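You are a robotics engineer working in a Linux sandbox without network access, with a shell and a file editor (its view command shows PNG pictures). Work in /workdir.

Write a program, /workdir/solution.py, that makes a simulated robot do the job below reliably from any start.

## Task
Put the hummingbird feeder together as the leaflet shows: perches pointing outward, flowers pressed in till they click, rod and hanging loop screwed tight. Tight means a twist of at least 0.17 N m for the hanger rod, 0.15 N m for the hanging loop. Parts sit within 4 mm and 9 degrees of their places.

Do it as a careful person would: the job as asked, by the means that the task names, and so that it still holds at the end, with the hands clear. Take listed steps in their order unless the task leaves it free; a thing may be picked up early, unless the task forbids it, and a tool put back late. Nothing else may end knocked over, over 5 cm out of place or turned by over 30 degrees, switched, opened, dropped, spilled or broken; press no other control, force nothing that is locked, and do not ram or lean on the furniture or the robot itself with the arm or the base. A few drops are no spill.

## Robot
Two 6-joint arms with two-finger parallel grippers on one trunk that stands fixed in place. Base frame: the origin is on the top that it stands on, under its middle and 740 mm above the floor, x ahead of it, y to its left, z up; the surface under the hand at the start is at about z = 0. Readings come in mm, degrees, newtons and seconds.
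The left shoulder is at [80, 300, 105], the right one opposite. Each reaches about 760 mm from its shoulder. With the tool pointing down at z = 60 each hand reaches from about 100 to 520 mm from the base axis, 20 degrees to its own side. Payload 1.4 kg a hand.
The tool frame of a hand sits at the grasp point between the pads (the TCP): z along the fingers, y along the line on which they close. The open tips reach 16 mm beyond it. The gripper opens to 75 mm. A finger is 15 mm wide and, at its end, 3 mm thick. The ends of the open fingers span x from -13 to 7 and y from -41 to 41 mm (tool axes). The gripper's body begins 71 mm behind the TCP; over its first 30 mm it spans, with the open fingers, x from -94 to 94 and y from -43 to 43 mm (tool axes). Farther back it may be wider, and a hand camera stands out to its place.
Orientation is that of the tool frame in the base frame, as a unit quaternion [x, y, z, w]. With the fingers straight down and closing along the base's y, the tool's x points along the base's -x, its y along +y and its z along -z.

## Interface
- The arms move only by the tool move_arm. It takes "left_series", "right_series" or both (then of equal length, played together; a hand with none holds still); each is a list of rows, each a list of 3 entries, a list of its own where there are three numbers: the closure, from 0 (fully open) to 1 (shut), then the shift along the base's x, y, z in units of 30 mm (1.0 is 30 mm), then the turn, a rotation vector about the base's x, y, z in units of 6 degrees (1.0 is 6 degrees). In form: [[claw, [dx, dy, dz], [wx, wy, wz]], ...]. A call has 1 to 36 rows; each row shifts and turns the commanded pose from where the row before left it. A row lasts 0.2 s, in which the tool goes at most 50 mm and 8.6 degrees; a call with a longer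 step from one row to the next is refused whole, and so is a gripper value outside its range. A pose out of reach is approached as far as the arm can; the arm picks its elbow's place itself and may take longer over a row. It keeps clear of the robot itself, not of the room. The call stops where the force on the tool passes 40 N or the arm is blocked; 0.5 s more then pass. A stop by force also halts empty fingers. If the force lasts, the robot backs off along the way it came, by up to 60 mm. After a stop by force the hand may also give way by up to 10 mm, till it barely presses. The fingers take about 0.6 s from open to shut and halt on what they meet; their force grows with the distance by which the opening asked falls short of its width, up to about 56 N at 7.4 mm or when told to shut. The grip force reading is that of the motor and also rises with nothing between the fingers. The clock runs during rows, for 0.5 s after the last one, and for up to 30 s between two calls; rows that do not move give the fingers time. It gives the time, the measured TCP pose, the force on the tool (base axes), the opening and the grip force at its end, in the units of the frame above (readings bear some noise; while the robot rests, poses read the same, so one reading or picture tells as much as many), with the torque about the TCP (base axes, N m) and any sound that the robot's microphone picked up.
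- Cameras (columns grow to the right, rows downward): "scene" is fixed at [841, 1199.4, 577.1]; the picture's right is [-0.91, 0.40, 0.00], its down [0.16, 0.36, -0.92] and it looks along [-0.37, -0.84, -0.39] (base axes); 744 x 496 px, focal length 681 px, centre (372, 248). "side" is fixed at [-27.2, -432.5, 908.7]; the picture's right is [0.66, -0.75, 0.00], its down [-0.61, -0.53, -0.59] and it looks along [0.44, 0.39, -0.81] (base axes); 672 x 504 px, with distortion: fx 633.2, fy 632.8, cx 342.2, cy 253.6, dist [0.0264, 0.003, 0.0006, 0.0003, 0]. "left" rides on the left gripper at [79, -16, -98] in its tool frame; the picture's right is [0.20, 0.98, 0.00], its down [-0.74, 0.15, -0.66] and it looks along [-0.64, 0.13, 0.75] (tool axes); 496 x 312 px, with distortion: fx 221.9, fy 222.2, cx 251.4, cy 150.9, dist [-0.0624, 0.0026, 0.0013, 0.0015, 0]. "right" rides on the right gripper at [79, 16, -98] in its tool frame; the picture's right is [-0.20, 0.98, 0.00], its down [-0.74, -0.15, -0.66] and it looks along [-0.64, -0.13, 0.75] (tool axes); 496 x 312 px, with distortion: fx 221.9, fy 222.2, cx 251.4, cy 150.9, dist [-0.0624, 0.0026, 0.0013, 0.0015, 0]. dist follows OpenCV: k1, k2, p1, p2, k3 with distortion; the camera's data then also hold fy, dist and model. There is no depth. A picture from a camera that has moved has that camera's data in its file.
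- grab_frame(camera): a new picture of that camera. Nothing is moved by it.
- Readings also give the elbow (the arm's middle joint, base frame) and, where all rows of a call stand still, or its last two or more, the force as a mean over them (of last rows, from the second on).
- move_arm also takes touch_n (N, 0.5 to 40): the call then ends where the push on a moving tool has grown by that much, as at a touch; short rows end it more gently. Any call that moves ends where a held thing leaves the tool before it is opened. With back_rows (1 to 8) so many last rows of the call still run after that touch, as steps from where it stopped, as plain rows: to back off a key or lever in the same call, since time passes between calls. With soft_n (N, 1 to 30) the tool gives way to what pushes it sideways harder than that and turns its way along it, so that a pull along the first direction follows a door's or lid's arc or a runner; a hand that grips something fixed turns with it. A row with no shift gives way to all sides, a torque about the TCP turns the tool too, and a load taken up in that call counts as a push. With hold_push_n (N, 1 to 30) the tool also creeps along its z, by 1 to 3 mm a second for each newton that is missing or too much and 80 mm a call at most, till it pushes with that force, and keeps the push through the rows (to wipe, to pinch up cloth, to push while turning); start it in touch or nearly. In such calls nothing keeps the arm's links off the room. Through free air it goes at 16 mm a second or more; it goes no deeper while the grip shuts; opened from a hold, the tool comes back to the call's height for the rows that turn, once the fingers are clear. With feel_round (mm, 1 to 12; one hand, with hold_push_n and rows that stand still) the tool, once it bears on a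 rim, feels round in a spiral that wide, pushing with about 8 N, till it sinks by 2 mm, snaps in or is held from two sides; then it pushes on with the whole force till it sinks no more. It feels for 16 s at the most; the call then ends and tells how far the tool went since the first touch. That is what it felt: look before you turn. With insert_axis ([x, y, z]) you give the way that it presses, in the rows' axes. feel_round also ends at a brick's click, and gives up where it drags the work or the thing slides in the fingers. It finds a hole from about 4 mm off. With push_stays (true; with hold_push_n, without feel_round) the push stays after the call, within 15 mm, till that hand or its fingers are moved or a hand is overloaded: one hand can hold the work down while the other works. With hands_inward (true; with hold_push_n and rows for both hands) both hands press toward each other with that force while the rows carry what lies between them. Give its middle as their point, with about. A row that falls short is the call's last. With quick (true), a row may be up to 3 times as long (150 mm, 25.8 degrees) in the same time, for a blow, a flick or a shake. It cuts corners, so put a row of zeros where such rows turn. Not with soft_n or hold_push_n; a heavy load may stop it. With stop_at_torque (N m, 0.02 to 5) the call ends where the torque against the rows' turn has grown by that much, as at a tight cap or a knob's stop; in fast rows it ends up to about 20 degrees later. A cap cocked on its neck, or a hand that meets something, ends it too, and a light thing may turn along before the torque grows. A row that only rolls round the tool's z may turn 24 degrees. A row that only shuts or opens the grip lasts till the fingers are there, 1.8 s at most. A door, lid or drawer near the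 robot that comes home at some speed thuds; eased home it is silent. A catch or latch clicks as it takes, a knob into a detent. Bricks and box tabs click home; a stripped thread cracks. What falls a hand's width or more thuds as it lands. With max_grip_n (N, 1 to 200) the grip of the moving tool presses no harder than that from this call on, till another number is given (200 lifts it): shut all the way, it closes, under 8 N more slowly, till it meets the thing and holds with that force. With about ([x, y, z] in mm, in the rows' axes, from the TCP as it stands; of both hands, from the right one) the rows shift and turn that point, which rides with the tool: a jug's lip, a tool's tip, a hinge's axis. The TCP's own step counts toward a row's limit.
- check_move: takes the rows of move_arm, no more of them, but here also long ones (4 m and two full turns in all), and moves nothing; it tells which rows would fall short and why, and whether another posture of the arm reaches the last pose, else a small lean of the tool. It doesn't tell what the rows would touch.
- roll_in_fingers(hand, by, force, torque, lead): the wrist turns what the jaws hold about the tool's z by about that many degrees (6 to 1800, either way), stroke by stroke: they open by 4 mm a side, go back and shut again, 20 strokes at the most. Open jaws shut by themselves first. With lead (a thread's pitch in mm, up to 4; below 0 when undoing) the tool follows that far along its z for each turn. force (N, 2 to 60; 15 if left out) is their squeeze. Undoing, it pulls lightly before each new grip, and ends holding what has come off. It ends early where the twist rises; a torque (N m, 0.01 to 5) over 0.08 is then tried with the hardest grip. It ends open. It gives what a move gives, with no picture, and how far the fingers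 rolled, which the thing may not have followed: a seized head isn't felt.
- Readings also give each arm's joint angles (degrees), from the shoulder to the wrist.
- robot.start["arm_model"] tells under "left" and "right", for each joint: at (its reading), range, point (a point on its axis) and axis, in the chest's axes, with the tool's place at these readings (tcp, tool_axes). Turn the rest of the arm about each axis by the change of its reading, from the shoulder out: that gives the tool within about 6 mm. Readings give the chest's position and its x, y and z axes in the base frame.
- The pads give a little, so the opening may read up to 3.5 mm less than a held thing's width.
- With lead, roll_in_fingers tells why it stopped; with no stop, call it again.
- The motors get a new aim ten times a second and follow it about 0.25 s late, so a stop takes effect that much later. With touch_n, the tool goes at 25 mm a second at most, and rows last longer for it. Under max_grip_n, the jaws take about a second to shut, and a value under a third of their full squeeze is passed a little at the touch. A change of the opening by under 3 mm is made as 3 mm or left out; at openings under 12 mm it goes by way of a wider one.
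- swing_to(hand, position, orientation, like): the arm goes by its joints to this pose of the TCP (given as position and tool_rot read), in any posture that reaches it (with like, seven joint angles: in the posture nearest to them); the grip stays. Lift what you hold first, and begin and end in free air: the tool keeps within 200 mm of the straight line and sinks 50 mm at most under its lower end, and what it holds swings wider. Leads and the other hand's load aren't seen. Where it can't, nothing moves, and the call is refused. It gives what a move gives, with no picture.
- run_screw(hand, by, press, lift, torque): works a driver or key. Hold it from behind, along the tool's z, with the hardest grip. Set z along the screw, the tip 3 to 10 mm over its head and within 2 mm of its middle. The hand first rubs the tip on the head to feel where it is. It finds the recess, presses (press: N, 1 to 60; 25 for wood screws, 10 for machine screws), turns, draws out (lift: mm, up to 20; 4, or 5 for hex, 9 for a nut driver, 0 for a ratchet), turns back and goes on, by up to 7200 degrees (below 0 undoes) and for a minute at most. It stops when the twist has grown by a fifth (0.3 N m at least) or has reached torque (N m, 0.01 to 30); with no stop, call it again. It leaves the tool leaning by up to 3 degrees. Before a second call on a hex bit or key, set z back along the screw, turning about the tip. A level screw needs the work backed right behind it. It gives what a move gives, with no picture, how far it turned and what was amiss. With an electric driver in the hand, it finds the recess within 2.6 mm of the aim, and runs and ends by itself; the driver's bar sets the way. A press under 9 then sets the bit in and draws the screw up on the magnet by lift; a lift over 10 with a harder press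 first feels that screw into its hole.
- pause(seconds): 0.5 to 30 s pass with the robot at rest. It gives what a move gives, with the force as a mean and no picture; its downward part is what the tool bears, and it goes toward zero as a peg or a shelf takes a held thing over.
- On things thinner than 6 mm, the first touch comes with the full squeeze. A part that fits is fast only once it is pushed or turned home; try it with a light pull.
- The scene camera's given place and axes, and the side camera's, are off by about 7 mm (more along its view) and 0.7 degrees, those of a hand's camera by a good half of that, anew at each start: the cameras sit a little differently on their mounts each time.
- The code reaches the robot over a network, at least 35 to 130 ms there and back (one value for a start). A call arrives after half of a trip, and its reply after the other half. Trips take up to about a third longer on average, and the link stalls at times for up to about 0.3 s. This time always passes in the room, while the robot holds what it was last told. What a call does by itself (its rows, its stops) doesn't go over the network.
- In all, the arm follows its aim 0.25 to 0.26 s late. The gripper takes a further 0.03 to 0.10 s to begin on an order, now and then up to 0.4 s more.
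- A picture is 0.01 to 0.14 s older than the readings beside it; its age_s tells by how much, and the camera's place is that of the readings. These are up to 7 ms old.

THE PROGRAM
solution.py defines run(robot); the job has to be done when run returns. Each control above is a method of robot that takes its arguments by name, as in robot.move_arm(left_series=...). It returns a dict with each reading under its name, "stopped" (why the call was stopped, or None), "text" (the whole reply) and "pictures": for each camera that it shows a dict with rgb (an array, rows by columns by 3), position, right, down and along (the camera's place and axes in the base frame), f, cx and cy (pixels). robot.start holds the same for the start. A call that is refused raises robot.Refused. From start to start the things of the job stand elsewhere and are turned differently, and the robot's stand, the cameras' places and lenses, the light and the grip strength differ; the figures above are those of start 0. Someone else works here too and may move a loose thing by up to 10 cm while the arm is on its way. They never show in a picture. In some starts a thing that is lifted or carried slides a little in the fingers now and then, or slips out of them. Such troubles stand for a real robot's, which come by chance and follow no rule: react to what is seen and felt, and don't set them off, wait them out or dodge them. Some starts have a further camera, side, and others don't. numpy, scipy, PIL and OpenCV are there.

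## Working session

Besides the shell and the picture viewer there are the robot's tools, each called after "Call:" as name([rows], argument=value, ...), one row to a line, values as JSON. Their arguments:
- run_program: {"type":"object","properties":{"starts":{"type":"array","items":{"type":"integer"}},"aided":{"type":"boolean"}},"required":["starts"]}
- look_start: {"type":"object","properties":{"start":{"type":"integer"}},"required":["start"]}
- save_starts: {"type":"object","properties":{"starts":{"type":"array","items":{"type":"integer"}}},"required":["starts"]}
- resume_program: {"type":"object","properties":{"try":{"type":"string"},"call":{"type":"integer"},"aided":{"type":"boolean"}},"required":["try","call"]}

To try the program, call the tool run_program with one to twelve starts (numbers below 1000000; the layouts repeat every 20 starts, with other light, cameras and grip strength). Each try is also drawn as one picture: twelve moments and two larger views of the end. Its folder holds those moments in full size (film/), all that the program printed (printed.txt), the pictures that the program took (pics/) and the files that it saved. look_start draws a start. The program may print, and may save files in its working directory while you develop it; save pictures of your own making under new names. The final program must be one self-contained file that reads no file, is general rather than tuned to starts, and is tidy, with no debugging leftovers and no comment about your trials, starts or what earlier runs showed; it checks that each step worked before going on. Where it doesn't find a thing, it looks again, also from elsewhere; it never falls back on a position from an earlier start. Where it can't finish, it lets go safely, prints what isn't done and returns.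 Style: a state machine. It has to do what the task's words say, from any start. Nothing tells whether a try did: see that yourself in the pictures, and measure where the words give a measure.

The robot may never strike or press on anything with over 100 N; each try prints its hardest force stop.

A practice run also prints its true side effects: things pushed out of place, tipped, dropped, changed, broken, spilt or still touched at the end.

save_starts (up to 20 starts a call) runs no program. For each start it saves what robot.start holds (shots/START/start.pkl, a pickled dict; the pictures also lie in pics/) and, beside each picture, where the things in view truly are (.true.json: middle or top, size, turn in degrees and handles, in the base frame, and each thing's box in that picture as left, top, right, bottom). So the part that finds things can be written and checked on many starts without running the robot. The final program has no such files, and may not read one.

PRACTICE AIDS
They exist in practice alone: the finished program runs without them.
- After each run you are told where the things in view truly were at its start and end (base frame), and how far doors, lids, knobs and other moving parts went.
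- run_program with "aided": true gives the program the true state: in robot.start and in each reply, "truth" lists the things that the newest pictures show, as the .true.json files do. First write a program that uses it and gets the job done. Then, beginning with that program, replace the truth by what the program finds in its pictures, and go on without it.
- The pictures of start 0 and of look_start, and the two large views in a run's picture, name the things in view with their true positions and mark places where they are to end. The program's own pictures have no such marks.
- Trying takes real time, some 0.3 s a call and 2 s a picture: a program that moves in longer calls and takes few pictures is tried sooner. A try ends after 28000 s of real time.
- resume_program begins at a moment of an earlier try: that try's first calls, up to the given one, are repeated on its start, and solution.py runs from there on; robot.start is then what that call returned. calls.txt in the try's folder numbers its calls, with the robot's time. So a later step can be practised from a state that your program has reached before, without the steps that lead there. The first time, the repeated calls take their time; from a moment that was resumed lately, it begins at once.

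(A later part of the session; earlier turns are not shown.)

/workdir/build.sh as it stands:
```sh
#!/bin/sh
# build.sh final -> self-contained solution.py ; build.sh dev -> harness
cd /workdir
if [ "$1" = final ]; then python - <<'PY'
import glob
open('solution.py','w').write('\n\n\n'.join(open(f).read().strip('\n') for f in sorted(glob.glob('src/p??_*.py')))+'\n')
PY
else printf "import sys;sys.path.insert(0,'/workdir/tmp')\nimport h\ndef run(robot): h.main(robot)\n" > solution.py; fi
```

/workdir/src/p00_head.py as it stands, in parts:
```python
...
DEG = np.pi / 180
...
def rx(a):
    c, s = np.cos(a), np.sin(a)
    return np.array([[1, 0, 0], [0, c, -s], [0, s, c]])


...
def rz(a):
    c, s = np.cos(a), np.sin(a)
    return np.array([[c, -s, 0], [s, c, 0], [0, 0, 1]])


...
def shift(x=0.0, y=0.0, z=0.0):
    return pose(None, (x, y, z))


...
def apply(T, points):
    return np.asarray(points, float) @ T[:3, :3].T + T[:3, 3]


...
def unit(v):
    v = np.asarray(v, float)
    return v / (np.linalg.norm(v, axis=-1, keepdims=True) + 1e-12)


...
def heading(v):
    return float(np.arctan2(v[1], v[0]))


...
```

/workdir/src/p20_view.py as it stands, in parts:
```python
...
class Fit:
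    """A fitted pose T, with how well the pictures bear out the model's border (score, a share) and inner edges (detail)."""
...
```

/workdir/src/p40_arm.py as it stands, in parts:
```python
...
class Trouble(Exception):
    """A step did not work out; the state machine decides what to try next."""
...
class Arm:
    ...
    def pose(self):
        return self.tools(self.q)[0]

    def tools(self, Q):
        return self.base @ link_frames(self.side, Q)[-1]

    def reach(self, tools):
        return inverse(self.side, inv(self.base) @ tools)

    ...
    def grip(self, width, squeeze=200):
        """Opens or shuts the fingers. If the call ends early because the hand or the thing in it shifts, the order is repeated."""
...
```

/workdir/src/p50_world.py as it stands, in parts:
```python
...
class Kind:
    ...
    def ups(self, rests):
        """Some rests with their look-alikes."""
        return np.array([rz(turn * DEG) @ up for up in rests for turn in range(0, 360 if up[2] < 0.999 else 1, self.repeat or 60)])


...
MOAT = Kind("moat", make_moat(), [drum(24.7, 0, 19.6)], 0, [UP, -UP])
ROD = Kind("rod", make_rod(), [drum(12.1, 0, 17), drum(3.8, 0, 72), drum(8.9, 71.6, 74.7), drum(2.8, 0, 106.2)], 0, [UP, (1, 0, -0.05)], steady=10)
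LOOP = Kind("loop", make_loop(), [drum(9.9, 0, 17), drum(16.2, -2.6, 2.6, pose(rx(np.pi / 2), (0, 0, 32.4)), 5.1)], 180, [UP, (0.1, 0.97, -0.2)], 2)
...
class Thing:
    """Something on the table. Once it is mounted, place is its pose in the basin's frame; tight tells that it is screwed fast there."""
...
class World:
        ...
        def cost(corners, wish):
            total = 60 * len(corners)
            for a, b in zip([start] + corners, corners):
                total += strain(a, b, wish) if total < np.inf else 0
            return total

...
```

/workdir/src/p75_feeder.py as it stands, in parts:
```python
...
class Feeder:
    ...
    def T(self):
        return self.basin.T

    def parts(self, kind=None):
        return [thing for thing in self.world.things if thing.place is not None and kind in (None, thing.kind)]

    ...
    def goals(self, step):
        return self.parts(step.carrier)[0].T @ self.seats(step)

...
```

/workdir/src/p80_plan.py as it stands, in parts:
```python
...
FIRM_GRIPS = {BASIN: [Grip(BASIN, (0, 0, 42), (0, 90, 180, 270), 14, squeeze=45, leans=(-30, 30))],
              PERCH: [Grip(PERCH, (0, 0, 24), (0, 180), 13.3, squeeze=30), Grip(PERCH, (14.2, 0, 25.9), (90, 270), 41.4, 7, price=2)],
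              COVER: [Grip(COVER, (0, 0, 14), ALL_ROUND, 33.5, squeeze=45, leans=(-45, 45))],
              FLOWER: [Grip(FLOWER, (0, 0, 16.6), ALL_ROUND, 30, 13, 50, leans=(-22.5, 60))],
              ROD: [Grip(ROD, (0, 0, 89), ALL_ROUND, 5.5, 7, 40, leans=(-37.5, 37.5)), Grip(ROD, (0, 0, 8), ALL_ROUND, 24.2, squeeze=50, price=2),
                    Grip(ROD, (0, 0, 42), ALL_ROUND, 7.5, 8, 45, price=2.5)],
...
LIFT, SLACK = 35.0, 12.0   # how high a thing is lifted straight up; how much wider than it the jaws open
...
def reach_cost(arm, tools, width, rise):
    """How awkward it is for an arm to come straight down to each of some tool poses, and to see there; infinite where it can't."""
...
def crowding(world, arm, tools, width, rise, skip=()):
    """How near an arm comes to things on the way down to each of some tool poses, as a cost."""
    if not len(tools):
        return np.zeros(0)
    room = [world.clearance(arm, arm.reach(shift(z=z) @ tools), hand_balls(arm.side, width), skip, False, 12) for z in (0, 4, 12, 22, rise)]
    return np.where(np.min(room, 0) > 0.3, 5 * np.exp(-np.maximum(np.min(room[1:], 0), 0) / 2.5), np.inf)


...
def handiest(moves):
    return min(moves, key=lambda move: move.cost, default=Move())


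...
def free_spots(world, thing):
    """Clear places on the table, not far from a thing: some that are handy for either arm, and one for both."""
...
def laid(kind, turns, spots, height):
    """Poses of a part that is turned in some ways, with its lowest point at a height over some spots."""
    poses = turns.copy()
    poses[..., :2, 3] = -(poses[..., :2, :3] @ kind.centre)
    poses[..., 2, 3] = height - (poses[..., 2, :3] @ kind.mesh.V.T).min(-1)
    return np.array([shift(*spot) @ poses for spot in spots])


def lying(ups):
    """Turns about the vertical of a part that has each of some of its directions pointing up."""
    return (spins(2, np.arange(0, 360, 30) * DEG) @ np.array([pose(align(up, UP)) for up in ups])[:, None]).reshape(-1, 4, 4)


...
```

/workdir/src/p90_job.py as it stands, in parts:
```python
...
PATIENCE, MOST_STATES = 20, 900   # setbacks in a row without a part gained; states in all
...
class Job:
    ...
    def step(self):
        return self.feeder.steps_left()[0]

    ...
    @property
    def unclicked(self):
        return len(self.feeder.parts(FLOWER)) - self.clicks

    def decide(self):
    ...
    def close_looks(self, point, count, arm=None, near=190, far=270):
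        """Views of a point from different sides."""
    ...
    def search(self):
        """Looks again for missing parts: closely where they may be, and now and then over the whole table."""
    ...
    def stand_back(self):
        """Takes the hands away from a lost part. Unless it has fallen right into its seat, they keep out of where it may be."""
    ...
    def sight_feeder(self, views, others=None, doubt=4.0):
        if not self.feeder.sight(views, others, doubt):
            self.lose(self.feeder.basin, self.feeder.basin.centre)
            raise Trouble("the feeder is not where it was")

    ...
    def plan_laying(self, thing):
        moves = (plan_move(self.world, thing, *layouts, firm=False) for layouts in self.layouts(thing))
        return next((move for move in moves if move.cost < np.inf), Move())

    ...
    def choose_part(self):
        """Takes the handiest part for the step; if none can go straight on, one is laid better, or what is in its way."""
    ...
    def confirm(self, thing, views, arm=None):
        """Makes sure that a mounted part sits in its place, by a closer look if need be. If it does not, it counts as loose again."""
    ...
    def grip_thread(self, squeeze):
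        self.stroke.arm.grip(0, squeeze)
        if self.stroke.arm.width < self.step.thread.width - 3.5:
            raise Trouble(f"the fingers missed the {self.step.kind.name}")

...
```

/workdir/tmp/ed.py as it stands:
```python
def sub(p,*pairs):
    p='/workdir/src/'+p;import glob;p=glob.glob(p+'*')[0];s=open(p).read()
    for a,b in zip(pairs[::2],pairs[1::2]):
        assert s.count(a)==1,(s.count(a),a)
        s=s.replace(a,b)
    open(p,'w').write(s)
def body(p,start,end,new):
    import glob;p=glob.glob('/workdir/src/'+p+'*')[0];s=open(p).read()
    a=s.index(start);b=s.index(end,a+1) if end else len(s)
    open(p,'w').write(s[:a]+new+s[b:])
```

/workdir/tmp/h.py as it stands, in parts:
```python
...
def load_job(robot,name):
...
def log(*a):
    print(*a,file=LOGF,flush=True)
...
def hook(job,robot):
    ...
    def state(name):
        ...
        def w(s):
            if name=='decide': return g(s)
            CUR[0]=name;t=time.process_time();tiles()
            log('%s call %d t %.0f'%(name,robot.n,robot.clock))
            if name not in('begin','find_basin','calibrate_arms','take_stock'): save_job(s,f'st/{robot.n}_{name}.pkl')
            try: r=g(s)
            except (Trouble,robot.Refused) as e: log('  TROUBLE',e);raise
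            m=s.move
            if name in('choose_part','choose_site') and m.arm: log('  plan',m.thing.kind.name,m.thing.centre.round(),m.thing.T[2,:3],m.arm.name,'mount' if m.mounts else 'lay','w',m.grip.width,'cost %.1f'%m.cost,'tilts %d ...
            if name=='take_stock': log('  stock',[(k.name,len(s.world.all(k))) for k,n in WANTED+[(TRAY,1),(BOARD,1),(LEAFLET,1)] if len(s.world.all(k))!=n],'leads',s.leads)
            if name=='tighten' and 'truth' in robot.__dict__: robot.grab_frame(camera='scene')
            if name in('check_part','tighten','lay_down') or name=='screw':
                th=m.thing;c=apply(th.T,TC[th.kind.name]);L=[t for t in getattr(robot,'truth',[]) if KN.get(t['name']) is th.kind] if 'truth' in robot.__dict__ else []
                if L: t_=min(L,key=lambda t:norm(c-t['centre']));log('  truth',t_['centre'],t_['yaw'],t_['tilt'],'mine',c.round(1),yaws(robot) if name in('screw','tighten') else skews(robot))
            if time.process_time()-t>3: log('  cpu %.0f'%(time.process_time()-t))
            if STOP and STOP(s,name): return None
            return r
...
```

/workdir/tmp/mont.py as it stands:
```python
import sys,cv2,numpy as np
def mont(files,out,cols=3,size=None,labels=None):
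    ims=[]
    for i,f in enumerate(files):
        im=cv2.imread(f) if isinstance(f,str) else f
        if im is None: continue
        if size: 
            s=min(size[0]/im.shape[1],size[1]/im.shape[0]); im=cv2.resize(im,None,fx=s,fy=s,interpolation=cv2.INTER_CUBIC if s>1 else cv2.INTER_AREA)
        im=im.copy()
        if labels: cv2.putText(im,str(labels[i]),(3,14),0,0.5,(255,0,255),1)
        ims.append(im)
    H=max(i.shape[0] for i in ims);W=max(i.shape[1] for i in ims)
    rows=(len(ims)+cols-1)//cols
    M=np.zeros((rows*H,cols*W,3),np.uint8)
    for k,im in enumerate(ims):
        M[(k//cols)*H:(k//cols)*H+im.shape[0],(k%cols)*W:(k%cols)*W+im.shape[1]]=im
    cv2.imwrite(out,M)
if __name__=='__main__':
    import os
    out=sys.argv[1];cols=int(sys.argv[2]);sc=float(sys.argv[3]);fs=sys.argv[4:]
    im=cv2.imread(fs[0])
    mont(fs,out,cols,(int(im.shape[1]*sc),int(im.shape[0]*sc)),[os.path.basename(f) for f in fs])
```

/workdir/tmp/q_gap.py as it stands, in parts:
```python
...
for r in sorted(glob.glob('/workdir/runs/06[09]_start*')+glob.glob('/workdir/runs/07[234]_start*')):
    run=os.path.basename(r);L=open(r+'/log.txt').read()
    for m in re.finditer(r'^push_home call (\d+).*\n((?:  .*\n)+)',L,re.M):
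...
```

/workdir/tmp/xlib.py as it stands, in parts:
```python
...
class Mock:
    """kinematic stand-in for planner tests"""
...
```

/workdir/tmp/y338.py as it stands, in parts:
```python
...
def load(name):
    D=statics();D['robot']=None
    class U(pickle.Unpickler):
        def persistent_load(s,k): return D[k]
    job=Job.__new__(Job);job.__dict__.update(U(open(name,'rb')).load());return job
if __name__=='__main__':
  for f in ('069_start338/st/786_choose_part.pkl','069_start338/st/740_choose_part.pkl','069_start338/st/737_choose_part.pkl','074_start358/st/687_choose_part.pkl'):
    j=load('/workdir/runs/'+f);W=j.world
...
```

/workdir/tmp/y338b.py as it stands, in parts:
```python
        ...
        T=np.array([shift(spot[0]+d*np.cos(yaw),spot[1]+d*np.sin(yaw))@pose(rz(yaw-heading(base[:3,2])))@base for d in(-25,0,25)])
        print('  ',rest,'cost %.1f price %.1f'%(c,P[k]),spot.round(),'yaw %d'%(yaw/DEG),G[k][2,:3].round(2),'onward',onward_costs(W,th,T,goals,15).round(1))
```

```bash
cd /workdir/tmp && python - <<'EOF'
from ed import sub
sub('p90',"self.turned = self.stalls = self.draws = 0\n\n    def run","self.turned = self.stalls = self.draws = self.misses = 0\n\n    def run")
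sub('p90',"""        if not self.sited:
            return self.choose_site
""","""        if not self.sited:
            return self.choose_site
        if self.misses > 1:
            return self.check_top
""")
sub('p90',"""        if self.stroke.arm.width < self.step.thread.width - 3.5:
            raise Trouble(f"the fingers missed the {self.step.kind.name}")
""","""        self.misses = (self.misses + 1) * (self.stroke.arm.width < self.step.thread.width - 3.5)
        if self.misses:
            raise Trouble(f"the fingers missed the {self.step.kind.name}")

    def check_top(self):
        \"\"\"The fingers keep closing on nothing: is the topmost part still on? If not, the one under it is looked at next.\"\"\"
        for thing in [thing for kind in (LOOP, MOAT, ROD) for thing in self.feeder.parts(kind)][:1]:
            views = self.close_looks(thing.centre, 2)
            self.sight_feeder(views)
            self.confirm(thing, views)
        self.misses = 0
        return self.decide
""")
EOF
sed -i 's/STATES=.begin decide/&'" check_top"'/' h.py
cat > y338c.py <<'EOF'
from y338 import *
for f in ('074_start358/st/672_lay_down.pkl',):
    j=load('/workdir/runs/'+f);W=j.world;m=j.move;th=m.thing;goals=j.feeder.goals(j.step);g=FIRM_GRIPS[LOOP][0]
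    spots=free_spots(W,th);rests=lying(LOOP.ups(LOOP.rests[1:2]));poses=laid(LOOP,rests,spots,0)
    for arm in W.arms:
        ends=goals[:,None]@g.tools;cost=reach_cost(arm,ends,g.width+8,15)
        E=ends[cost.argmin(0),np.arange(len(g.tools))];c=cost.min(0)
        tilt=np.arccos(-E[:,2,2])/DEG;sel=(E[:,2,0]>0)&(tilt>50)&(tilt<70)&(c<np.inf)
        cr=crowding(W,arm,E[sel],g.width+8,15,[th])
        print(arm.name,'end crowding',{int(t):np.round([cr[abs(tilt[sel]-t)<2].min(),cr[abs(tilt[sel]-t)<2].max()],1).tolist() for t in(52,60,67)})
        t60=g.tools[sel&(abs(tilt-60)<2)]
        for s,P in zip(spots,poses):
            rc=reach_cost(arm,P[:,None]@t60,g.width+SLACK,LIFT);k=rc.min(1).argmin()
            print('  ',s,'take60 best %.1f'%rc.min(),'yaws ok',int((rc.min(1)<np.inf).sum()),'crowd',crowding(W,arm,(P[k]@t60[rc[k].argmin()])[None],g.width+SLACK,LIFT,[th]).round(1) if rc.min()<np.inf else '')
EOF
timeout 100 python y338c.py
cat > y_flow.py <<'EOF'
from h import *
import h,pickle
h.LOGF=sys.stdout
r=Mock(18);job=load_job(r,'/workdir/runs/096_start338/st/819_take_thread.pkl')
for a in job.arms:
    r.T[a.name]=a.__class__.tools.__get__(a)(a.read)[0] if 0 else r.T[a.name]
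import dev
job.close_looks=lambda *a,**k:[]
job.sight_feeder=lambda *a,**k:None
calls=[]
def mounted(thing,views): calls.append(thing.kind.name);return Fit(thing.T,0.0 if thing.kind is LOOP else 0.9),0.1
job.sight_mounted=mounted
class A: width=0.2;grip=lambda *a:None
class S: arm=A()
job.stroke=S()
for i in range(2):
    print('decide ->',job.decide().__name__)
    try: job.grip_thread(10)
    except Trouble as t: print(t,job.misses)
print('decide ->',job.decide().__name__)
try: job.check_top()
except Trouble as t: print(t)
print('decide ->',job.decide().__name__);loop=job.lost
W=job.world;W.park=lambda a:None
for a in job.arms: a.grip=lambda *x:None
job.stand_back();print('decide ->',job.decide().__name__)
W.things.append(Thing(LOOP,pose(rx(np.pi/2),(305,-188,10))))
print('decide ->',job.decide().__name__);job.check_top();print('decide ->',job.decide().__name__,calls,job.misses)
EOF
timeout 100 python y_flow.py
```

```text
left end crowding {52: [inf, inf], 60: [inf, inf], 67: [inf, inf]}
   [248. 168.] take60 best 3.3 yaws ok 14 crowd [0.6]
   [276. 376.] take60 best 3.3 yaws ok 12 crowd [0.6]
   [ 328. -376.] take60 best inf yaws ok 0 crowd 
   [ 332. -284.] take60 best inf yaws ok 0 crowd 
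   [144.  48.] take60 best 3.3 yaws ok 12 crowd [0.6]
right end crowding {52: [inf, inf], 60: [inf, inf], 67: [inf, inf]}
   [248. 168.] take60 best 3.2 yaws ok 12 crowd [inf]
   [276. 376.] take60 best inf yaws ok 0 crowd 
   [ 328. -376.] take60 best 3.2 yaws ok 12 crowd [0.9]
   [ 332. -284.] take60 best 3.2 yaws ok 12 crowd [0.9]
   [144.  48.] take60 best 3.1 yaws ok 14 crowd [inf]
decide -> take_thread
the fingers missed the loop 1
decide -> take_thread
the fingers missed the loop 2
decide -> check_top
the loop does not sit in its place
decide -> stand_back
decide -> search
decide -> check_top
decide -> choose_part ['loop', 'loop', 'moat'] 0
```

```bash
cd /workdir/tmp && python - <<'EOF'
from ed import sub
sub('p80',"""        cost = reach_cost(arm, ends, grip.width + 8, rise)
        ends, cost = ends[cost.argmin(0), np.arange(len(grip.tools))], cost.min(0) + grip.price
        cost[cost < np.inf] += crowding(world, arm, ends[cost < np.inf], grip.width + 8, rise, [thing])
""","""        reach, cost = reach_cost(arm, ends, grip.width + 8, rise) + grip.price, np.full(len(grip.tools), np.inf)
        for goal in np.argsort(reach, 0)[:7:2]:   # for each tool pose the handiest goal, or others where that one is crowded
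            k = np.flatnonzero((cost == np.inf) & (reach[goal, np.arange(len(goal))] < np.inf))
            cost[k] = reach[goal[k], k] + crowding(world, arm, ends[goal[k], k], grip.width + 8, rise, [thing])
""")
sub('p80',"""        self.seen = False     # whether a picture has shown how the thing sits in the fingers
""","""        self.seen = False     # whether a picture has shown how the thing sits in the fingers

    def looks_up(self):
        \"\"\"Whether the hand's camera ends below the thing, where it may be dazzled and the hand may catch on the feeder.\"\"\"
        return (self.goal @ self.tool @ self.arm.mount)[2, 2] > UPWARD
""")
sub('p80',"class Move:\n","UPWARD = 0.15   # the rise of a line of sight that may meet the sky\n\n\nclass Move:\n")
sub('p90',"view.T[2, 2] > 0.15","view.T[2, 2] > UPWARD")
sub('p90',"""            self.move = handiest(map(self.plan_laying, loose))
        if self.move.cost == np.inf:
            near""","""            self.move = handiest(map(self.plan_laying, loose))
        elif self.move.looks_up() and self.setbacks < PATIENCE / 2:
            laying = self.plan_laying(self.move.thing)
            self.move = laying if laying.cost < 1.6 * self.move.cost else self.move
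        if self.move.cost == np.inf:
            near""")
EOF
cat > y338d.py <<'EOF'
from y338 import *
import re
def show(j,tag):
    m=j.move;print('  ',tag,m.thing.kind.name,m.arm.name,'mount' if m.mounts else 'lay','cost %.1f'%m.cost,'tilts %d %d'%tuple(np.arccos(-(T@m.tool)[2,2])/DEG for T in (m.thing.T,m.goal)),'to',m.goal[:3,3].round(),m.goal[2,:3].round(2),flush=True)
for f in sys.argv[1:]:
    j=load('/workdir/runs/'+f.replace(':','/st/')+'_choose_part.pkl');j.feeder.__dict__.setdefault('unclicked',0)
    L=open('/workdir/runs/'+f.split(':')[0]+'/log.txt').read();old=re.search(r'choose_part call %s t \d+\n(.*)'%f.split(':')[1],L).group(1)
    print(f,'WAS',re.sub(r' +',' ',old[old.rfind(']',0,old.find(' w '))+1:]))
    t=time.time();j.choose_part();show(j,'%.1fs'%(time.time()-t))
    m=j.move
    if not m.mounts and m.thing.kind is LOOP and abs(m.goal[2,2])<.7:
        G=m.goal;spot=apply(G,LOOP.centre);yaw=heading(G[:3,2])
        base=laid(LOOP,lying([unit(np.array((0,np.sign(G[2,1])*.97,-.225)))])[:1],[np.zeros(2)],0)[0][0]
        m.thing.T=shift(spot[0],spot[1])@pose(rz(yaw-heading(base[:3,2])))@base;j.choose_part();show(j,'then')
EOF
(timeout 150 python y338d.py 069_start338:740 069_start338:786 069_start338:709 074_start358:687 074_start358:661 > a.txt 2>&1 &) 
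L=$(grep -B1 -H " lay " ../runs/089_start*/log.txt | grep "choose_part call" | sed -E 's#../runs/([^/]*)/log.txt-choose_part call ([0-9]+).*#\1:\2#' | head -14); timeout 150 python y338d.py $L > b.txt 2>&1; sleep 3; cat a.txt b.txt
```

```text
069_start338:740 WAS  left mount w 19.7 cost 18.5 tilts 27 74 to [240. -32. 154.]
   2.3s loop left lay cost 15.4 tilts 35 45 to [264. 381.  12.] [-0.    0.37  0.93]
069_start338:786 WAS  left mount w 19.7 cost 18.1 tilts 28 73 to [241. -34. 153.]
   2.7s loop left lay cost 16.6 tilts 5 7 to [130.  29.  14.] [ 0.1   0.97 -0.2 ]
   then loop left mount cost 8.1 tilts 43 58 to [241. -34. 153.] [-0.    0.02  1.  ]
069_start338:709 WAS  right lay w 19.7 cost 39.7 tilts 18 19 to [238. 145. 14.]
   3.2s loop right lay cost 20.2 tilts 18 19 to [142.  28.  14.] [ 0.1   0.97 -0.2 ]
   then loop left mount cost 7.7 tilts 43 59 to [240. -32. 154.] [-0.    0.01  1.  ]
074_start358:687 WAS  right mount w 19.7 cost 19.0 tilts 28 74 to [241. -32. 153.]
   2.5s loop right lay cost 16.3 tilts 35 45 to [ 316. -381.   12.] [-0.   -0.37  0.93]
074_start358:661 WAS  right lay w 19.7 cost 39.1 tilts 18 19 to [ 330. -352. 14.]
   2.4s loop right lay cost 19.8 tilts 18 19 to [ 326. -400.   14.] [ 0.1   0.97 -0.2 ]
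   then loop right mount cost 8.0 tilts 43 59 to [241. -32. 153.] [0.01 0.   1.  ]
089_start355:657 WAS  right lay w 19.7 cost 15.6 tilts 6 9 to [142. -80. 14.]
   2.1s loop right lay cost 15.6 tilts 6 9 to [142. -80.  14.] [ 0.1   0.97 -0.2 ]
   then loop left mount cost 7.6 tilts 43 60 to [311. -27. 153.] [-0.   -0.01  1.  ]
089_start359:338 WAS  left lay w 30 cost 4.7 tilts 15 29 to [160. -3. 2.]
   2.1s flower left lay cost 4.7 tilts 15 29 to [160.  -3.   2.] [-0. -0.  1.]
089_start359:381 WAS  left lay w 8 cost 51.0 tilts 37 62 to [346. 378. 18.]
   6.6s flower left lay cost 51.0 tilts 37 62 to [346. 378.  18.] [ 0.23  0.97 -0.05]
089_start359:409 WAS  left lay w 30 cost 34.1 tilts 16 27 to [350. 369. 8.]
   2.4s flower left lay cost 34.1 tilts 16 27 to [350. 369.   8.] [-0.8   0.17  0.57]
089_start360:151 WAS  left lay w 13.3 cost 5.0 tilts 14 14 to [165. 84. 3.]
   1.0s perch left lay cost 5.0 tilts 14 14 to [165.  84.   3.] [-0.61  0.    0.79]
089_start360:202 WAS  left lay w 13.3 cost 7.3 tilts 29 29 to [262. 238. 3.]
   0.7s perch left lay cost 7.3 tilts 29 29 to [262. 238.   3.] [-0.61  0.    0.79]
089_start360:276 WAS  left lay w 13.3 cost 11.2 tilts 37 26 to [144. 105. 11.]
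   0.3s perch left lay cost 11.2 tilts 37 26 to [144. 105.  11.] [-0.75 -0.    0.66]
089_start360:443 WAS  left lay w 8 cost 51.2 tilts 37 55 to [256. 118. 18.]
   2.3s flower left lay cost 51.2 tilts 37 55 to [256. 118.  18.] [ 0.23  0.97 -0.05]
089_start360:469 WAS  right lay w 30 cost 33.3 tilts 22 22 to [ 321. -340. 5.]
   1.3s flower right lay cost 33.3 tilts 22 22 to [ 321. -340.    5.] [0.19 0.72 0.67]
089_start360:747 WAS  right lay w 19.7 cost 18.2 tilts 12 13 to [ 342. -244. 14.]
   0.8s loop right lay cost 18.2 tilts 12 13 to [ 342. -244.   14.] [-0.1  -0.97 -0.2 ]
   then loop right mount cost 7.7 tilts 43 59 to [240. -67. 153.] [ 0.01 -0.    1.  ]
089_start361:176 WAS  left lay w 13.3 cost 5.4 tilts 14 14 to [126. 86. 3.]
   0.3s perch left lay cost 5.4 tilts 14 14 to [126.  86.   3.] [-0.61  0.    0.79]
089_start361:592 WAS  right lay w 19.7 cost 15.7 tilts 9 7 to [ 338. -241. 14.]
   1.1s loop right lay cost 15.7 tilts 9 7 to [ 338. -241.   14.] [-0.1  -0.97 -0.2 ]
   then loop right mount cost 7.6 tilts 43 59 to [249. -28. 153.] [-0. -0.  1.]
089_start362:231 WAS  left lay w 13.3 cost 5.9 tilts 11 7 to [123. 44. 3.]
   0.3s perch left lay cost 5.9 tilts 11 7 to [123.  44.   3.] [-0.61  0.    0.79]
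089_start363:180 WAS  left lay w 13.3 cost 5.3 tilts 15 14 to [166. -38. 3.]
   1.0s perch left lay cost 5.3 tilts 15 14 to [166. -38.   3.] [-0.61  0.    0.79]
```

```bash
cd /workdir && ./build.sh final && python -m py_compile solution.py && cp solution.py tmp/solution_098.py && diff tmp/solution_097.py solution.py; grep -c -i -E "truth|aided|debug|pickle|open\(" solution.py
```

```text
1863a1864,1866
> UPWARD = 0.15   # the rise of a line of sight that may meet the sky
> 
> 
1871a1875,1878
>     def looks_up(self):
>         """Whether the hand's camera ends below the thing, where it may be dazzled and the hand may catch on the feeder."""
>         return (self.goal @ self.tool @ self.arm.mount)[2, 2] > UPWARD
> 
1939,1941c1946,1949
<         cost = reach_cost(arm, ends, grip.width + 8, rise)
<         ends, cost = ends[cost.argmin(0), np.arange(len(grip.tools))], cost.min(0) + grip.price
<         cost[cost < np.inf] += crowding(world, arm, ends[cost < np.inf], grip.width + 8, rise, [thing])
---
>         reach, cost = reach_cost(arm, ends, grip.width + 8, rise) + grip.price, np.full(len(grip.tools), np.inf)
>         for goal in np.argsort(reach, 0)[:7:2]:   # for each tool pose the handiest goal, or others where that one is crowded
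>             k = np.flatnonzero((cost == np.inf) & (reach[goal, np.arange(len(goal))] < np.inf))
>             cost[k] = reach[goal[k], k] + crowding(world, arm, ends[goal[k], k], grip.width + 8, rise, [thing])
2049c2057
<         self.rounds = self.searches = self.setbacks = self.tries = self.presses = self.turned = self.stalls = self.draws = 0
---
>         self.rounds = self.searches = self.setbacks = self.tries = self.presses = self.turned = self.stalls = self.draws = self.misses = 0
2090a2099,2100
>         if self.misses > 1:
>             return self.check_top
2268a2279,2281
>         elif self.move.looks_up() and self.setbacks < PATIENCE / 2:
>             laying = self.plan_laying(self.move.thing)
>             self.move = laying if laying.cost < 1.6 * self.move.cost else self.move
2397c2410
<         if not self.sight_load(arm, view) and not (self.move.seen and view.T[2, 2] > 0.15):
---
>         if not self.sight_load(arm, view) and not (self.move.seen and view.T[2, 2] > UPWARD):
2618c2631,2632
<         if self.stroke.arm.width < self.step.thread.width - 3.5:
---
>         self.misses = (self.misses + 1) * (self.stroke.arm.width < self.step.thread.width - 3.5)
>         if self.misses:
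2619a2634,2642
> 
>     def check_top(self):
>         """The fingers keep closing on nothing: is the topmost part still on? If not, the one under it is looked at next."""
>         for thing in [thing for kind in (LOOP, MOAT, ROD) for thing in self.feeder.parts(kind)][:1]:
>             views = self.close_looks(thing.centre, 2)
>             self.sight_feeder(views)
>             self.confirm(thing, views)
>         self.misses = 0
>         return self.decide
0
```

Call:
run_program(starts=[478,498,426,434,439,444], aided=false)

```text
start 478: the program ran to its end; ended at 1736 s after 797 calls; force stops 0; side effects: none; picture: runs/098_start478/film.png
truly, at the start (base frame, mm): feeder basin middle [381.0, -61.0, 34.0], turned -13.0 degrees; feeder cover middle [232.0, -403.0, 10.0], turned 19.0 degrees; bird perch middle [205.0, 286.0, 6.0], turned -45.0 degrees; bird perch middle [496.0, 338.0, 6.0], turned -138.0 degrees; bird perch middle [412.0, 350.0, 6.0], turned -39.0 degrees; bird perch middle [565.0, 201.0, 6.0], turned 44.0 degrees; ant moat middle [329.0, -227.0, 10.0], turned -139.0 degrees; feeding flower middle [297.0, 185.0, 11.0], turned 80.0 degrees; feeding flower middle [465.0, 268.0, 11.0], turned -76.0 degrees; feeding flower middle [281.0, 94.0, 11.0], turned -1.0 degrees; feeding flower middle [490.0, 113.0, 11.0], turned 47.0 degrees; hanger rod middle [470.0, -310.0, 66.0], turned -90.0 degrees; hanging loop middle [556.0, -391.0, 8.0], turned 50.0 degrees; leaflet middle [609.0, -86.0, 133.0], turned -89.0 degrees
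truly, at the end (base frame, mm): feeder basin middle [240.0, -31.0, 34.0], turned 17.0 degrees; feeder cover middle [240.0, -32.0, 44.0], turned 106.0 degrees; bird perch middle [336.0, -2.0, 24.0], turned 17.0 degrees; bird perch middle [144.0, -61.0, 24.0], turned -163.0 degrees; bird perch middle [270.0, -127.0, 24.0], turned -73.0 degrees; bird perch middle [211.0, 65.0, 24.0], turned 107.0 degrees; ant moat middle [241.0, -31.0, 139.0], turned -78.0 degrees; feeding flower middle [226.0, 16.0, 40.0], turned 73.0 degrees; feeding flower middle [288.0, -18.0, 40.0], turned -86.0 degrees; feeding flower middle [192.0, -46.0, 40.0], turned 2.0 degrees; feeding flower middle [254.0, -80.0, 40.0], turned 152.0 degrees; hanger rod middle [240.0, -31.0, 107.0], turned -62.0 degrees; hanging loop middle [239.0, -31.0, 174.0], turned 179.0 degrees
perch 1 is on
perch 2 is on
perch 3 is on
perch 4 is on
cover 1 is on
flower 1 is on
flower 2 is on
flower 3 is on
flower 4 is on
rod 1 is on
rod is tight, at about 0.33 N m
moat 1 is on
loop 1 is on
loop is tight, at about 0.42 N m
the feeder is together

start 498: the program ran to its end; ended at 1758 s after 833 calls; force stops 0; side effects: none; picture: runs/098_start498/film.png
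truly, at the start (base frame, mm): feeder basin middle [381.0, -61.0, 34.0], turned -13.0 degrees; feeder cover middle [232.0, -403.0, 10.0], turned 19.0 degrees; bird perch middle [205.0, 286.0, 6.0], turned -45.0 degrees; bird perch middle [496.0, 338.0, 6.0], turned -138.0 degrees; bird perch middle [412.0, 350.0, 6.0], turned -39.0 degrees; bird perch middle [565.0, 201.0, 6.0], turned 44.0 degrees; ant moat middle [329.0, -227.0, 10.0], turned -139.0 degrees; feeding flower middle [297.0, 185.0, 11.0], turned 80.0 degrees; feeding flower middle [465.0, 268.0, 11.0], turned -76.0 degrees; feeding flower middle [281.0, 94.0, 11.0], turned -1.0 degrees; feeding flower middle [490.0, 113.0, 11.0], turned 47.0 degrees; hanger rod middle [470.0, -310.0, 66.0], turned -90.0 degrees; hanging loop middle [556.0, -391.0, 8.0], turned 50.0 degrees; leaflet middle [609.0, -86.0, 133.0], turned -89.0 degrees
truly, at the end (base frame, mm): feeder basin middle [240.0, -34.0, 34.0], turned 16.0 degrees; feeder cover middle [240.0, -34.0, 44.0], turned 106.0 degrees; bird perch middle [336.0, -7.0, 24.0], turned 16.0 degrees; bird perch middle [143.0, -61.0, 24.0], turned -164.0 degrees; bird perch middle [267.0, -130.0, 24.0], turned -74.0 degrees; bird perch middle [212.0, 62.0, 24.0], turned 106.0 degrees; ant moat middle [240.0, -34.0, 139.0], turned -153.0 degrees; feeding flower middle [226.0, 14.0, 40.0], turned 71.0 degrees; feeding flower middle [288.0, -21.0, 40.0], turned -86.0 degrees; feeding flower middle [191.0, -48.0, 40.0], turned 1.0 degrees; feeding flower middle [253.0, -83.0, 40.0], turned 115.0 degrees; hanger rod middle [240.0, -34.0, 107.0], turned -59.0 degrees; hanging loop middle [239.0, -34.0, 174.0], turned 179.0 degrees
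perch 1 is on
perch 2 is on
perch 3 is on
perch 4 is on
cover 1 is on
flower 1 is on
flower 2 is on
flower 3 is on
flower 4 is on
rod 1 is on
rod is tight, at about 0.47 N m
moat 1 is on
loop 1 is on
loop is tight, at about 0.41 N m
the feeder is together

start 426: the program ran to its end; ended at 1806 s after 800 calls; force stops 0; side effects: none; picture: runs/098_start426/film.png
truly, at the start (base frame, mm): feeder basin middle [300.0, -100.0, 34.0], turned -179.0 degrees; feeder cover middle [298.0, -327.0, 10.0], turned 166.0 degrees; bird perch middle [161.0, 143.0, 6.0], turned -176.0 degrees; bird perch middle [290.0, 375.0, 6.0], turned 138.0 degrees; bird perch middle [488.0, 157.0, 6.0], turned 40.0 degrees; bird perch middle [286.0, 261.0, 6.0], turned 100.0 degrees; ant moat middle [502.0, -250.0, 10.0], turned 60.0 degrees; feeding flower middle [485.0, 4.0, 11.0], turned 46.0 degrees; feeding flower middle [401.0, 48.0, 11.0], turned -66.0 degrees; feeding flower middle [497.0, 304.0, 11.0], turned -63.0 degrees; feeding flower middle [310.0, 87.0, 11.0], turned -53.0 degrees; hanger rod middle [470.0, -310.0, 66.0], turned -90.0 degrees; hanging loop middle [546.0, -397.0, 8.0], turned -120.0 degrees; leaflet middle [658.0, 2.0, 133.0], turned -89.0 degrees
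truly, at the end (base frame, mm): feeder basin middle [247.0, -50.0, 34.0], turned 173.0 degrees; feeder cover middle [247.0, -50.0, 44.0], turned 173.0 degrees; bird perch middle [235.0, -150.0, 24.0], turned -97.0 degrees; bird perch middle [148.0, -37.0, 24.0], turned 173.0 degrees; bird perch middle [260.0, 49.0, 24.0], turned 83.0 degrees; bird perch middle [347.0, -63.0, 24.0], turned -7.0 degrees; ant moat middle [247.0, -50.0, 139.0], turned 77.0 degrees; feeding flower middle [241.0, -99.0, 40.0], turned 137.0 degrees; feeding flower middle [198.0, -43.0, 40.0], turned -93.0 degrees; feeding flower middle [297.0, -56.0, 40.0], turned -95.0 degrees; feeding flower middle [254.0, 0.0, 40.0], turned -80.0 degrees; hanger rod middle [247.0, -50.0, 107.0], turned -94.0 degrees; hanging loop middle [247.0, -50.0, 174.0], turned -174.0 degrees
perch 1 is on
perch 2 is on
perch 3 is on
perch 4 is on
cover 1 is on
flower 1 is on
flower 2 is on
flower 3 is on
flower 4 is on
rod 1 is on
rod is tight, at about 0.38 N m
grasp: the right arm was stopped: stopped in row 10 (right hand): the held thing left the tool; the commanded pose is now the measured one
line_up: the moat has slipped in the fingers
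approach: the moat is not as it was seen
moat 1 is on
loop 1 is on
loop is tight, at about 0.42 N m
the feeder is together

start 434: the program ran to its end; ended at 1666 s after 764 calls; force stops 0; side effects: none; picture: runs/098_start434/film.png
truly, at the start (base frame, mm): feeder basin middle [413.0, 6.0, 34.0], turned 6.0 degrees; feeder cover middle [260.0, -279.0, 10.0], turned -33.0 degrees; bird perch middle [556.0, 315.0, 6.0], turned -152.0 degrees; bird perch middle [581.0, 441.0, 6.0], turned -107.0 degrees; bird perch middle [281.0, 146.0, 6.0], turned -85.0 degrees; bird perch middle [266.0, -53.0, 6.0], turned 75.0 degrees; ant moat middle [506.0, -355.0, 10.0], turned -163.0 degrees; feeding flower middle [498.0, 278.0, 11.0], turned 167.0 degrees; feeding flower middle [293.0, 242.0, 11.0], turned 116.0 degrees; feeding flower middle [432.0, 465.0, 11.0], turned -155.0 degrees; feeding flower middle [339.0, 187.0, 11.0], turned 17.0 degrees; hanger rod middle [470.0, -160.0, 66.0], turned -90.0 degrees; hanging loop middle [430.0, -293.0, 7.0], turned -9.0 degrees; leaflet middle [639.0, -13.0, 133.0], turned -92.0 degrees
truly, at the end (base frame, mm): feeder basin middle [210.0, 49.0, 34.0], turned -11.0 degrees; feeder cover middle [210.0, 50.0, 44.0], turned -12.0 degrees; bird perch middle [112.0, 68.0, 24.0], turned 169.0 degrees; bird perch middle [309.0, 31.0, 24.0], turned -11.0 degrees; bird perch middle [191.0, -49.0, 24.0], turned -101.0 degrees; bird perch middle [229.0, 148.0, 24.0], turned 79.0 degrees; ant moat middle [210.0, 49.0, 139.0], turned -108.0 degrees; feeding flower middle [259.0, 39.0, 40.0], turned 161.0 degrees; feeding flower middle [221.0, 99.0, 40.0], turned 117.0 degrees; feeding flower middle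 [200.0, 1.0, 40.0], turned 60.0 degrees; feeding flower middle [161.0, 60.0, 40.0], turned 17.0 degrees; hanger rod middle [210.0, 49.0, 107.0], turned -75.0 degrees; hanging loop middle [210.0, 49.0, 174.0], turned -82.0 degrees
perch 1 is on
perch 2 is on
perch 3 is on
perch 4 is on
cover 1 is on
flower 1 is on
flower 2 is on
flower 3 is on
flower 4 is on
rod 1 is on
rod is tight, at about 0.45 N m
moat 1 is on
loop 1 is on
loop is tight, at about 0.40 N m
the feeder is together

start 439: the program ran to its end; ended at 1673 s after 813 calls; force stops 0; side effects: none; picture: runs/098_start439/film.png
truly, at the start (base frame, mm): feeder basin middle [423.0, -85.0, 34.0], turned -109.0 degrees; feeder cover middle [230.0, -308.0, 10.0], turned -91.0 degrees; bird perch middle [207.0, 180.0, 6.0], turned -13.0 degrees; bird perch middle [272.0, 170.0, 6.0], turned -100.0 degrees; bird perch middle [312.0, 92.0, 6.0], turned -112.0 degrees; bird perch middle [149.0, 74.0, 6.0], turned 169.0 degrees; ant moat middle [384.0, -481.0, 10.0], turned 5.0 degrees; feeding flower middle [482.0, 239.0, 11.0], turned -95.0 degrees; feeding flower middle [234.0, -42.0, 11.0], turned 109.0 degrees; feeding flower middle [370.0, 358.0, 11.0], turned -151.0 degrees; feeding flower middle [466.0, 161.0, 11.0], turned 123.0 degrees; hanger rod middle [470.0, -310.0, 66.0], turned -90.0 degrees; hanging loop middle [498.0, -257.0, 8.0], turned -8.0 degrees; leaflet middle [677.0, -102.0, 133.0], turned -90.0 degrees
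truly, at the end (base frame, mm): feeder basin middle [330.0, -31.0, 34.0], turned -141.0 degrees; feeder cover middle [329.0, -31.0, 44.0], turned -50.0 degrees; bird perch middle [407.0, 33.0, 24.0], turned 39.0 degrees; bird perch middle [393.0, -109.0, 24.0], turned -51.0 degrees; bird perch middle [266.0, 47.0, 24.0], turned 129.0 degrees; bird perch middle [252.0, -94.0, 24.0], turned -141.0 degrees; ant moat middle [330.0, -30.0, 139.0], turned 86.0 degrees; feeding flower middle [367.0, 1.0, 40.0], turned 13.0 degrees; feeding flower middle [291.0, -63.0, 40.0], turned 110.0 degrees; feeding flower middle [297.0, 7.0, 40.0], turned -167.0 degrees; feeding flower middle [361.0, -69.0, 40.0], turned 94.0 degrees; hanger rod middle [330.0, -31.0, 107.0], turned -71.0 degrees; hanging loop middle [330.0, -30.0, 174.0], turned 83.0 degrees
perch 1 is on
perch 2 is on
perch 3 is on
perch 4 is on
cover 1 is on
flower 1 is on
flower 2 is on
flower 3 is on
flower 4 is on
rod 1 is on
rod is tight, at about 0.41 N m
grasp: the moat is not as it was seen
moat 1 is on
loop 1 is on
loop is tight, at about 0.40 N m
the feeder is together

start 444: the program ran to its end; ended at 1724 s after 862 calls; force stops 0; side effects: none; picture: runs/098_start444/film.png
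truly, at the start (base frame, mm): feeder basin middle [324.0, -87.0, 34.0], turned 7.0 degrees; feeder cover middle [202.0, -304.0, 10.0], turned 90.0 degrees; bird perch middle [503.0, 67.0, 6.0], turned -151.0 degrees; bird perch middle [264.0, 358.0, 6.0], turned 180.0 degrees; bird perch middle [490.0, -7.0, 6.0], turned 98.0 degrees; bird perch middle [299.0, 132.0, 6.0], turned -35.0 degrees; ant moat middle [505.0, -196.0, 10.0], turned -24.0 degrees; feeding flower middle [525.0, 198.0, 11.0], turned 73.0 degrees; feeding flower middle [482.0, 150.0, 10.0], turned 69.0 degrees; feeding flower middle [503.0, 277.0, 11.0], turned 158.0 degrees; feeding flower middle [503.0, -122.0, 11.0], turned 173.0 degrees; hanger rod middle [470.0, -310.0, 66.0], turned -90.0 degrees; hanging loop middle [535.0, -457.0, 8.0], turned -141.0 degrees; leaflet middle [655.0, -160.0, 133.0], turned -91.0 degrees
truly, at the end (base frame, mm): feeder basin middle [252.0, -18.0, 34.0], turned 6.0 degrees; feeder cover middle [251.0, -18.0, 44.0], turned -174.0 degrees; bird perch middle [240.0, 82.0, 24.0], turned 96.0 degrees; bird perch middle [152.0, -30.0, 24.0], turned -174.0 degrees; bird perch middle [263.0, -118.0, 24.0], turned -84.0 degrees; bird perch middle [351.0, -7.0, 24.0], turned 6.0 degrees; ant moat middle [252.0, -19.0, 139.0], turned 8.0 degrees; feeding flower middle [202.0, -23.0, 40.0], turned 63.0 degrees; feeding flower middle [301.0, -13.0, 40.0], turned 36.0 degrees; feeding flower middle [246.0, 31.0, 40.0], turned 105.0 degrees; feeding flower middle [256.0, -68.0, 40.0], turned 180.0 degrees; hanger rod middle [252.0, -18.0, 107.0], turned -81.0 degrees; hanging loop middle [251.0, -18.0, 174.0], turned 173.0 degrees
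perch 1 is on
perch 2 is on
perch 3 is on
perch 4 is on
cover 1 is on
flower 1 is on
flower 2 is on
flower 3 is on
flower 4 is on
rod 1 is on
rod is tight, at about 0.45 N m
moat 1 is on
loop 1 is on
loop is tight, at about 0.47 N m
the feeder is together
```

```bash
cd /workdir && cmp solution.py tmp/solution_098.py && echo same
```

```text
same
```

View /workdir/runs/098_start478/film.png

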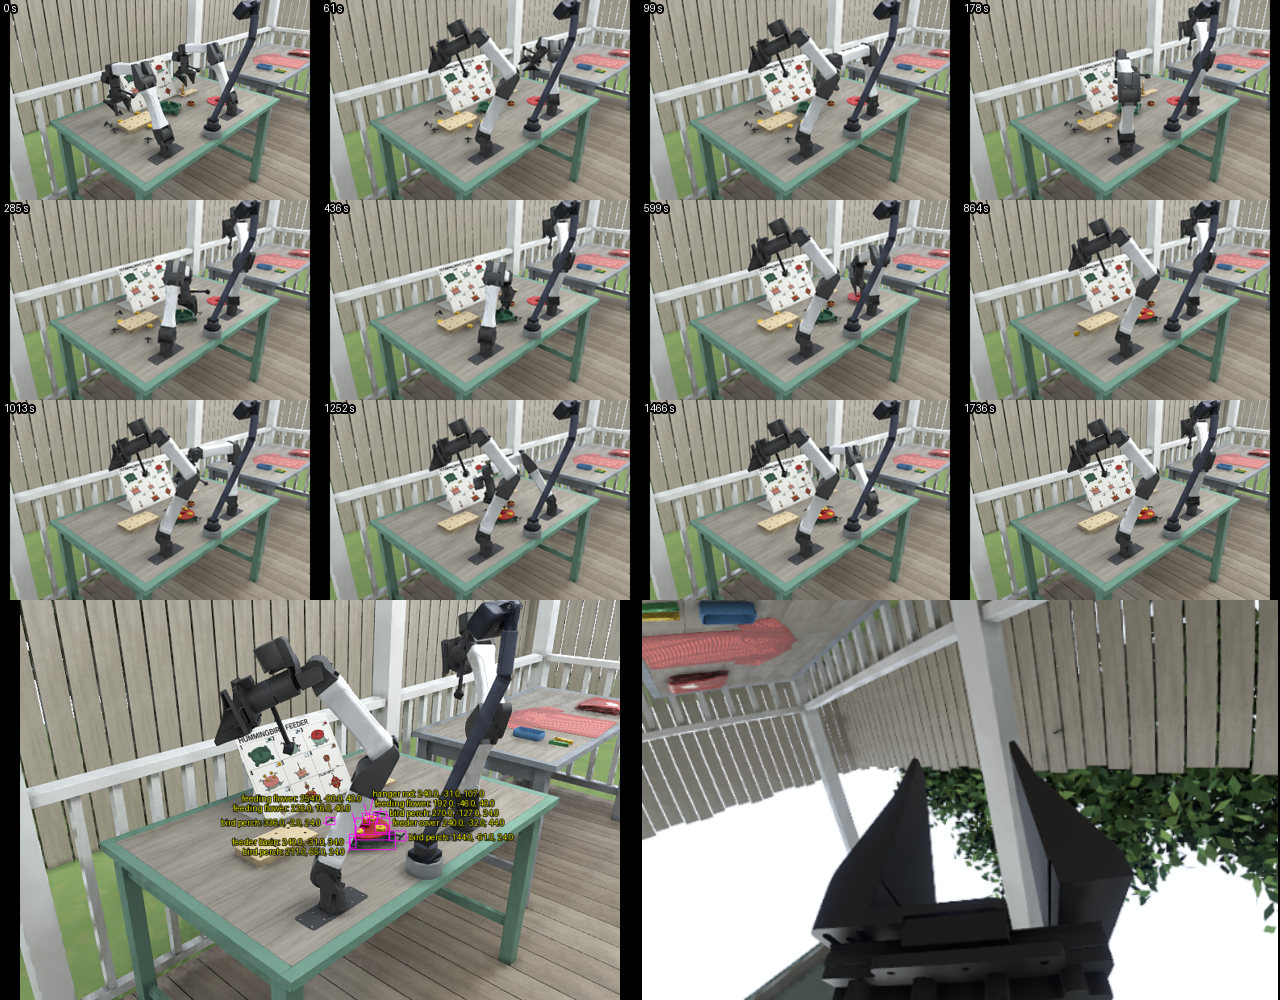

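```bash
cd /workdir && cmp solution.py tmp/solution_098.py && echo same && wc -l solution.py && ls runs | tail -20
```

```text
same
2748 solution.py
094_start400
094_start403
094_start416
094_start417
094_start418
094_start419
095_start338
096_start338
097_start421
097_start422
097_start425
097_start433
097_start438
097_start458
098_start426
098_start434
098_start439
098_start444
098_start478
098_start498
```

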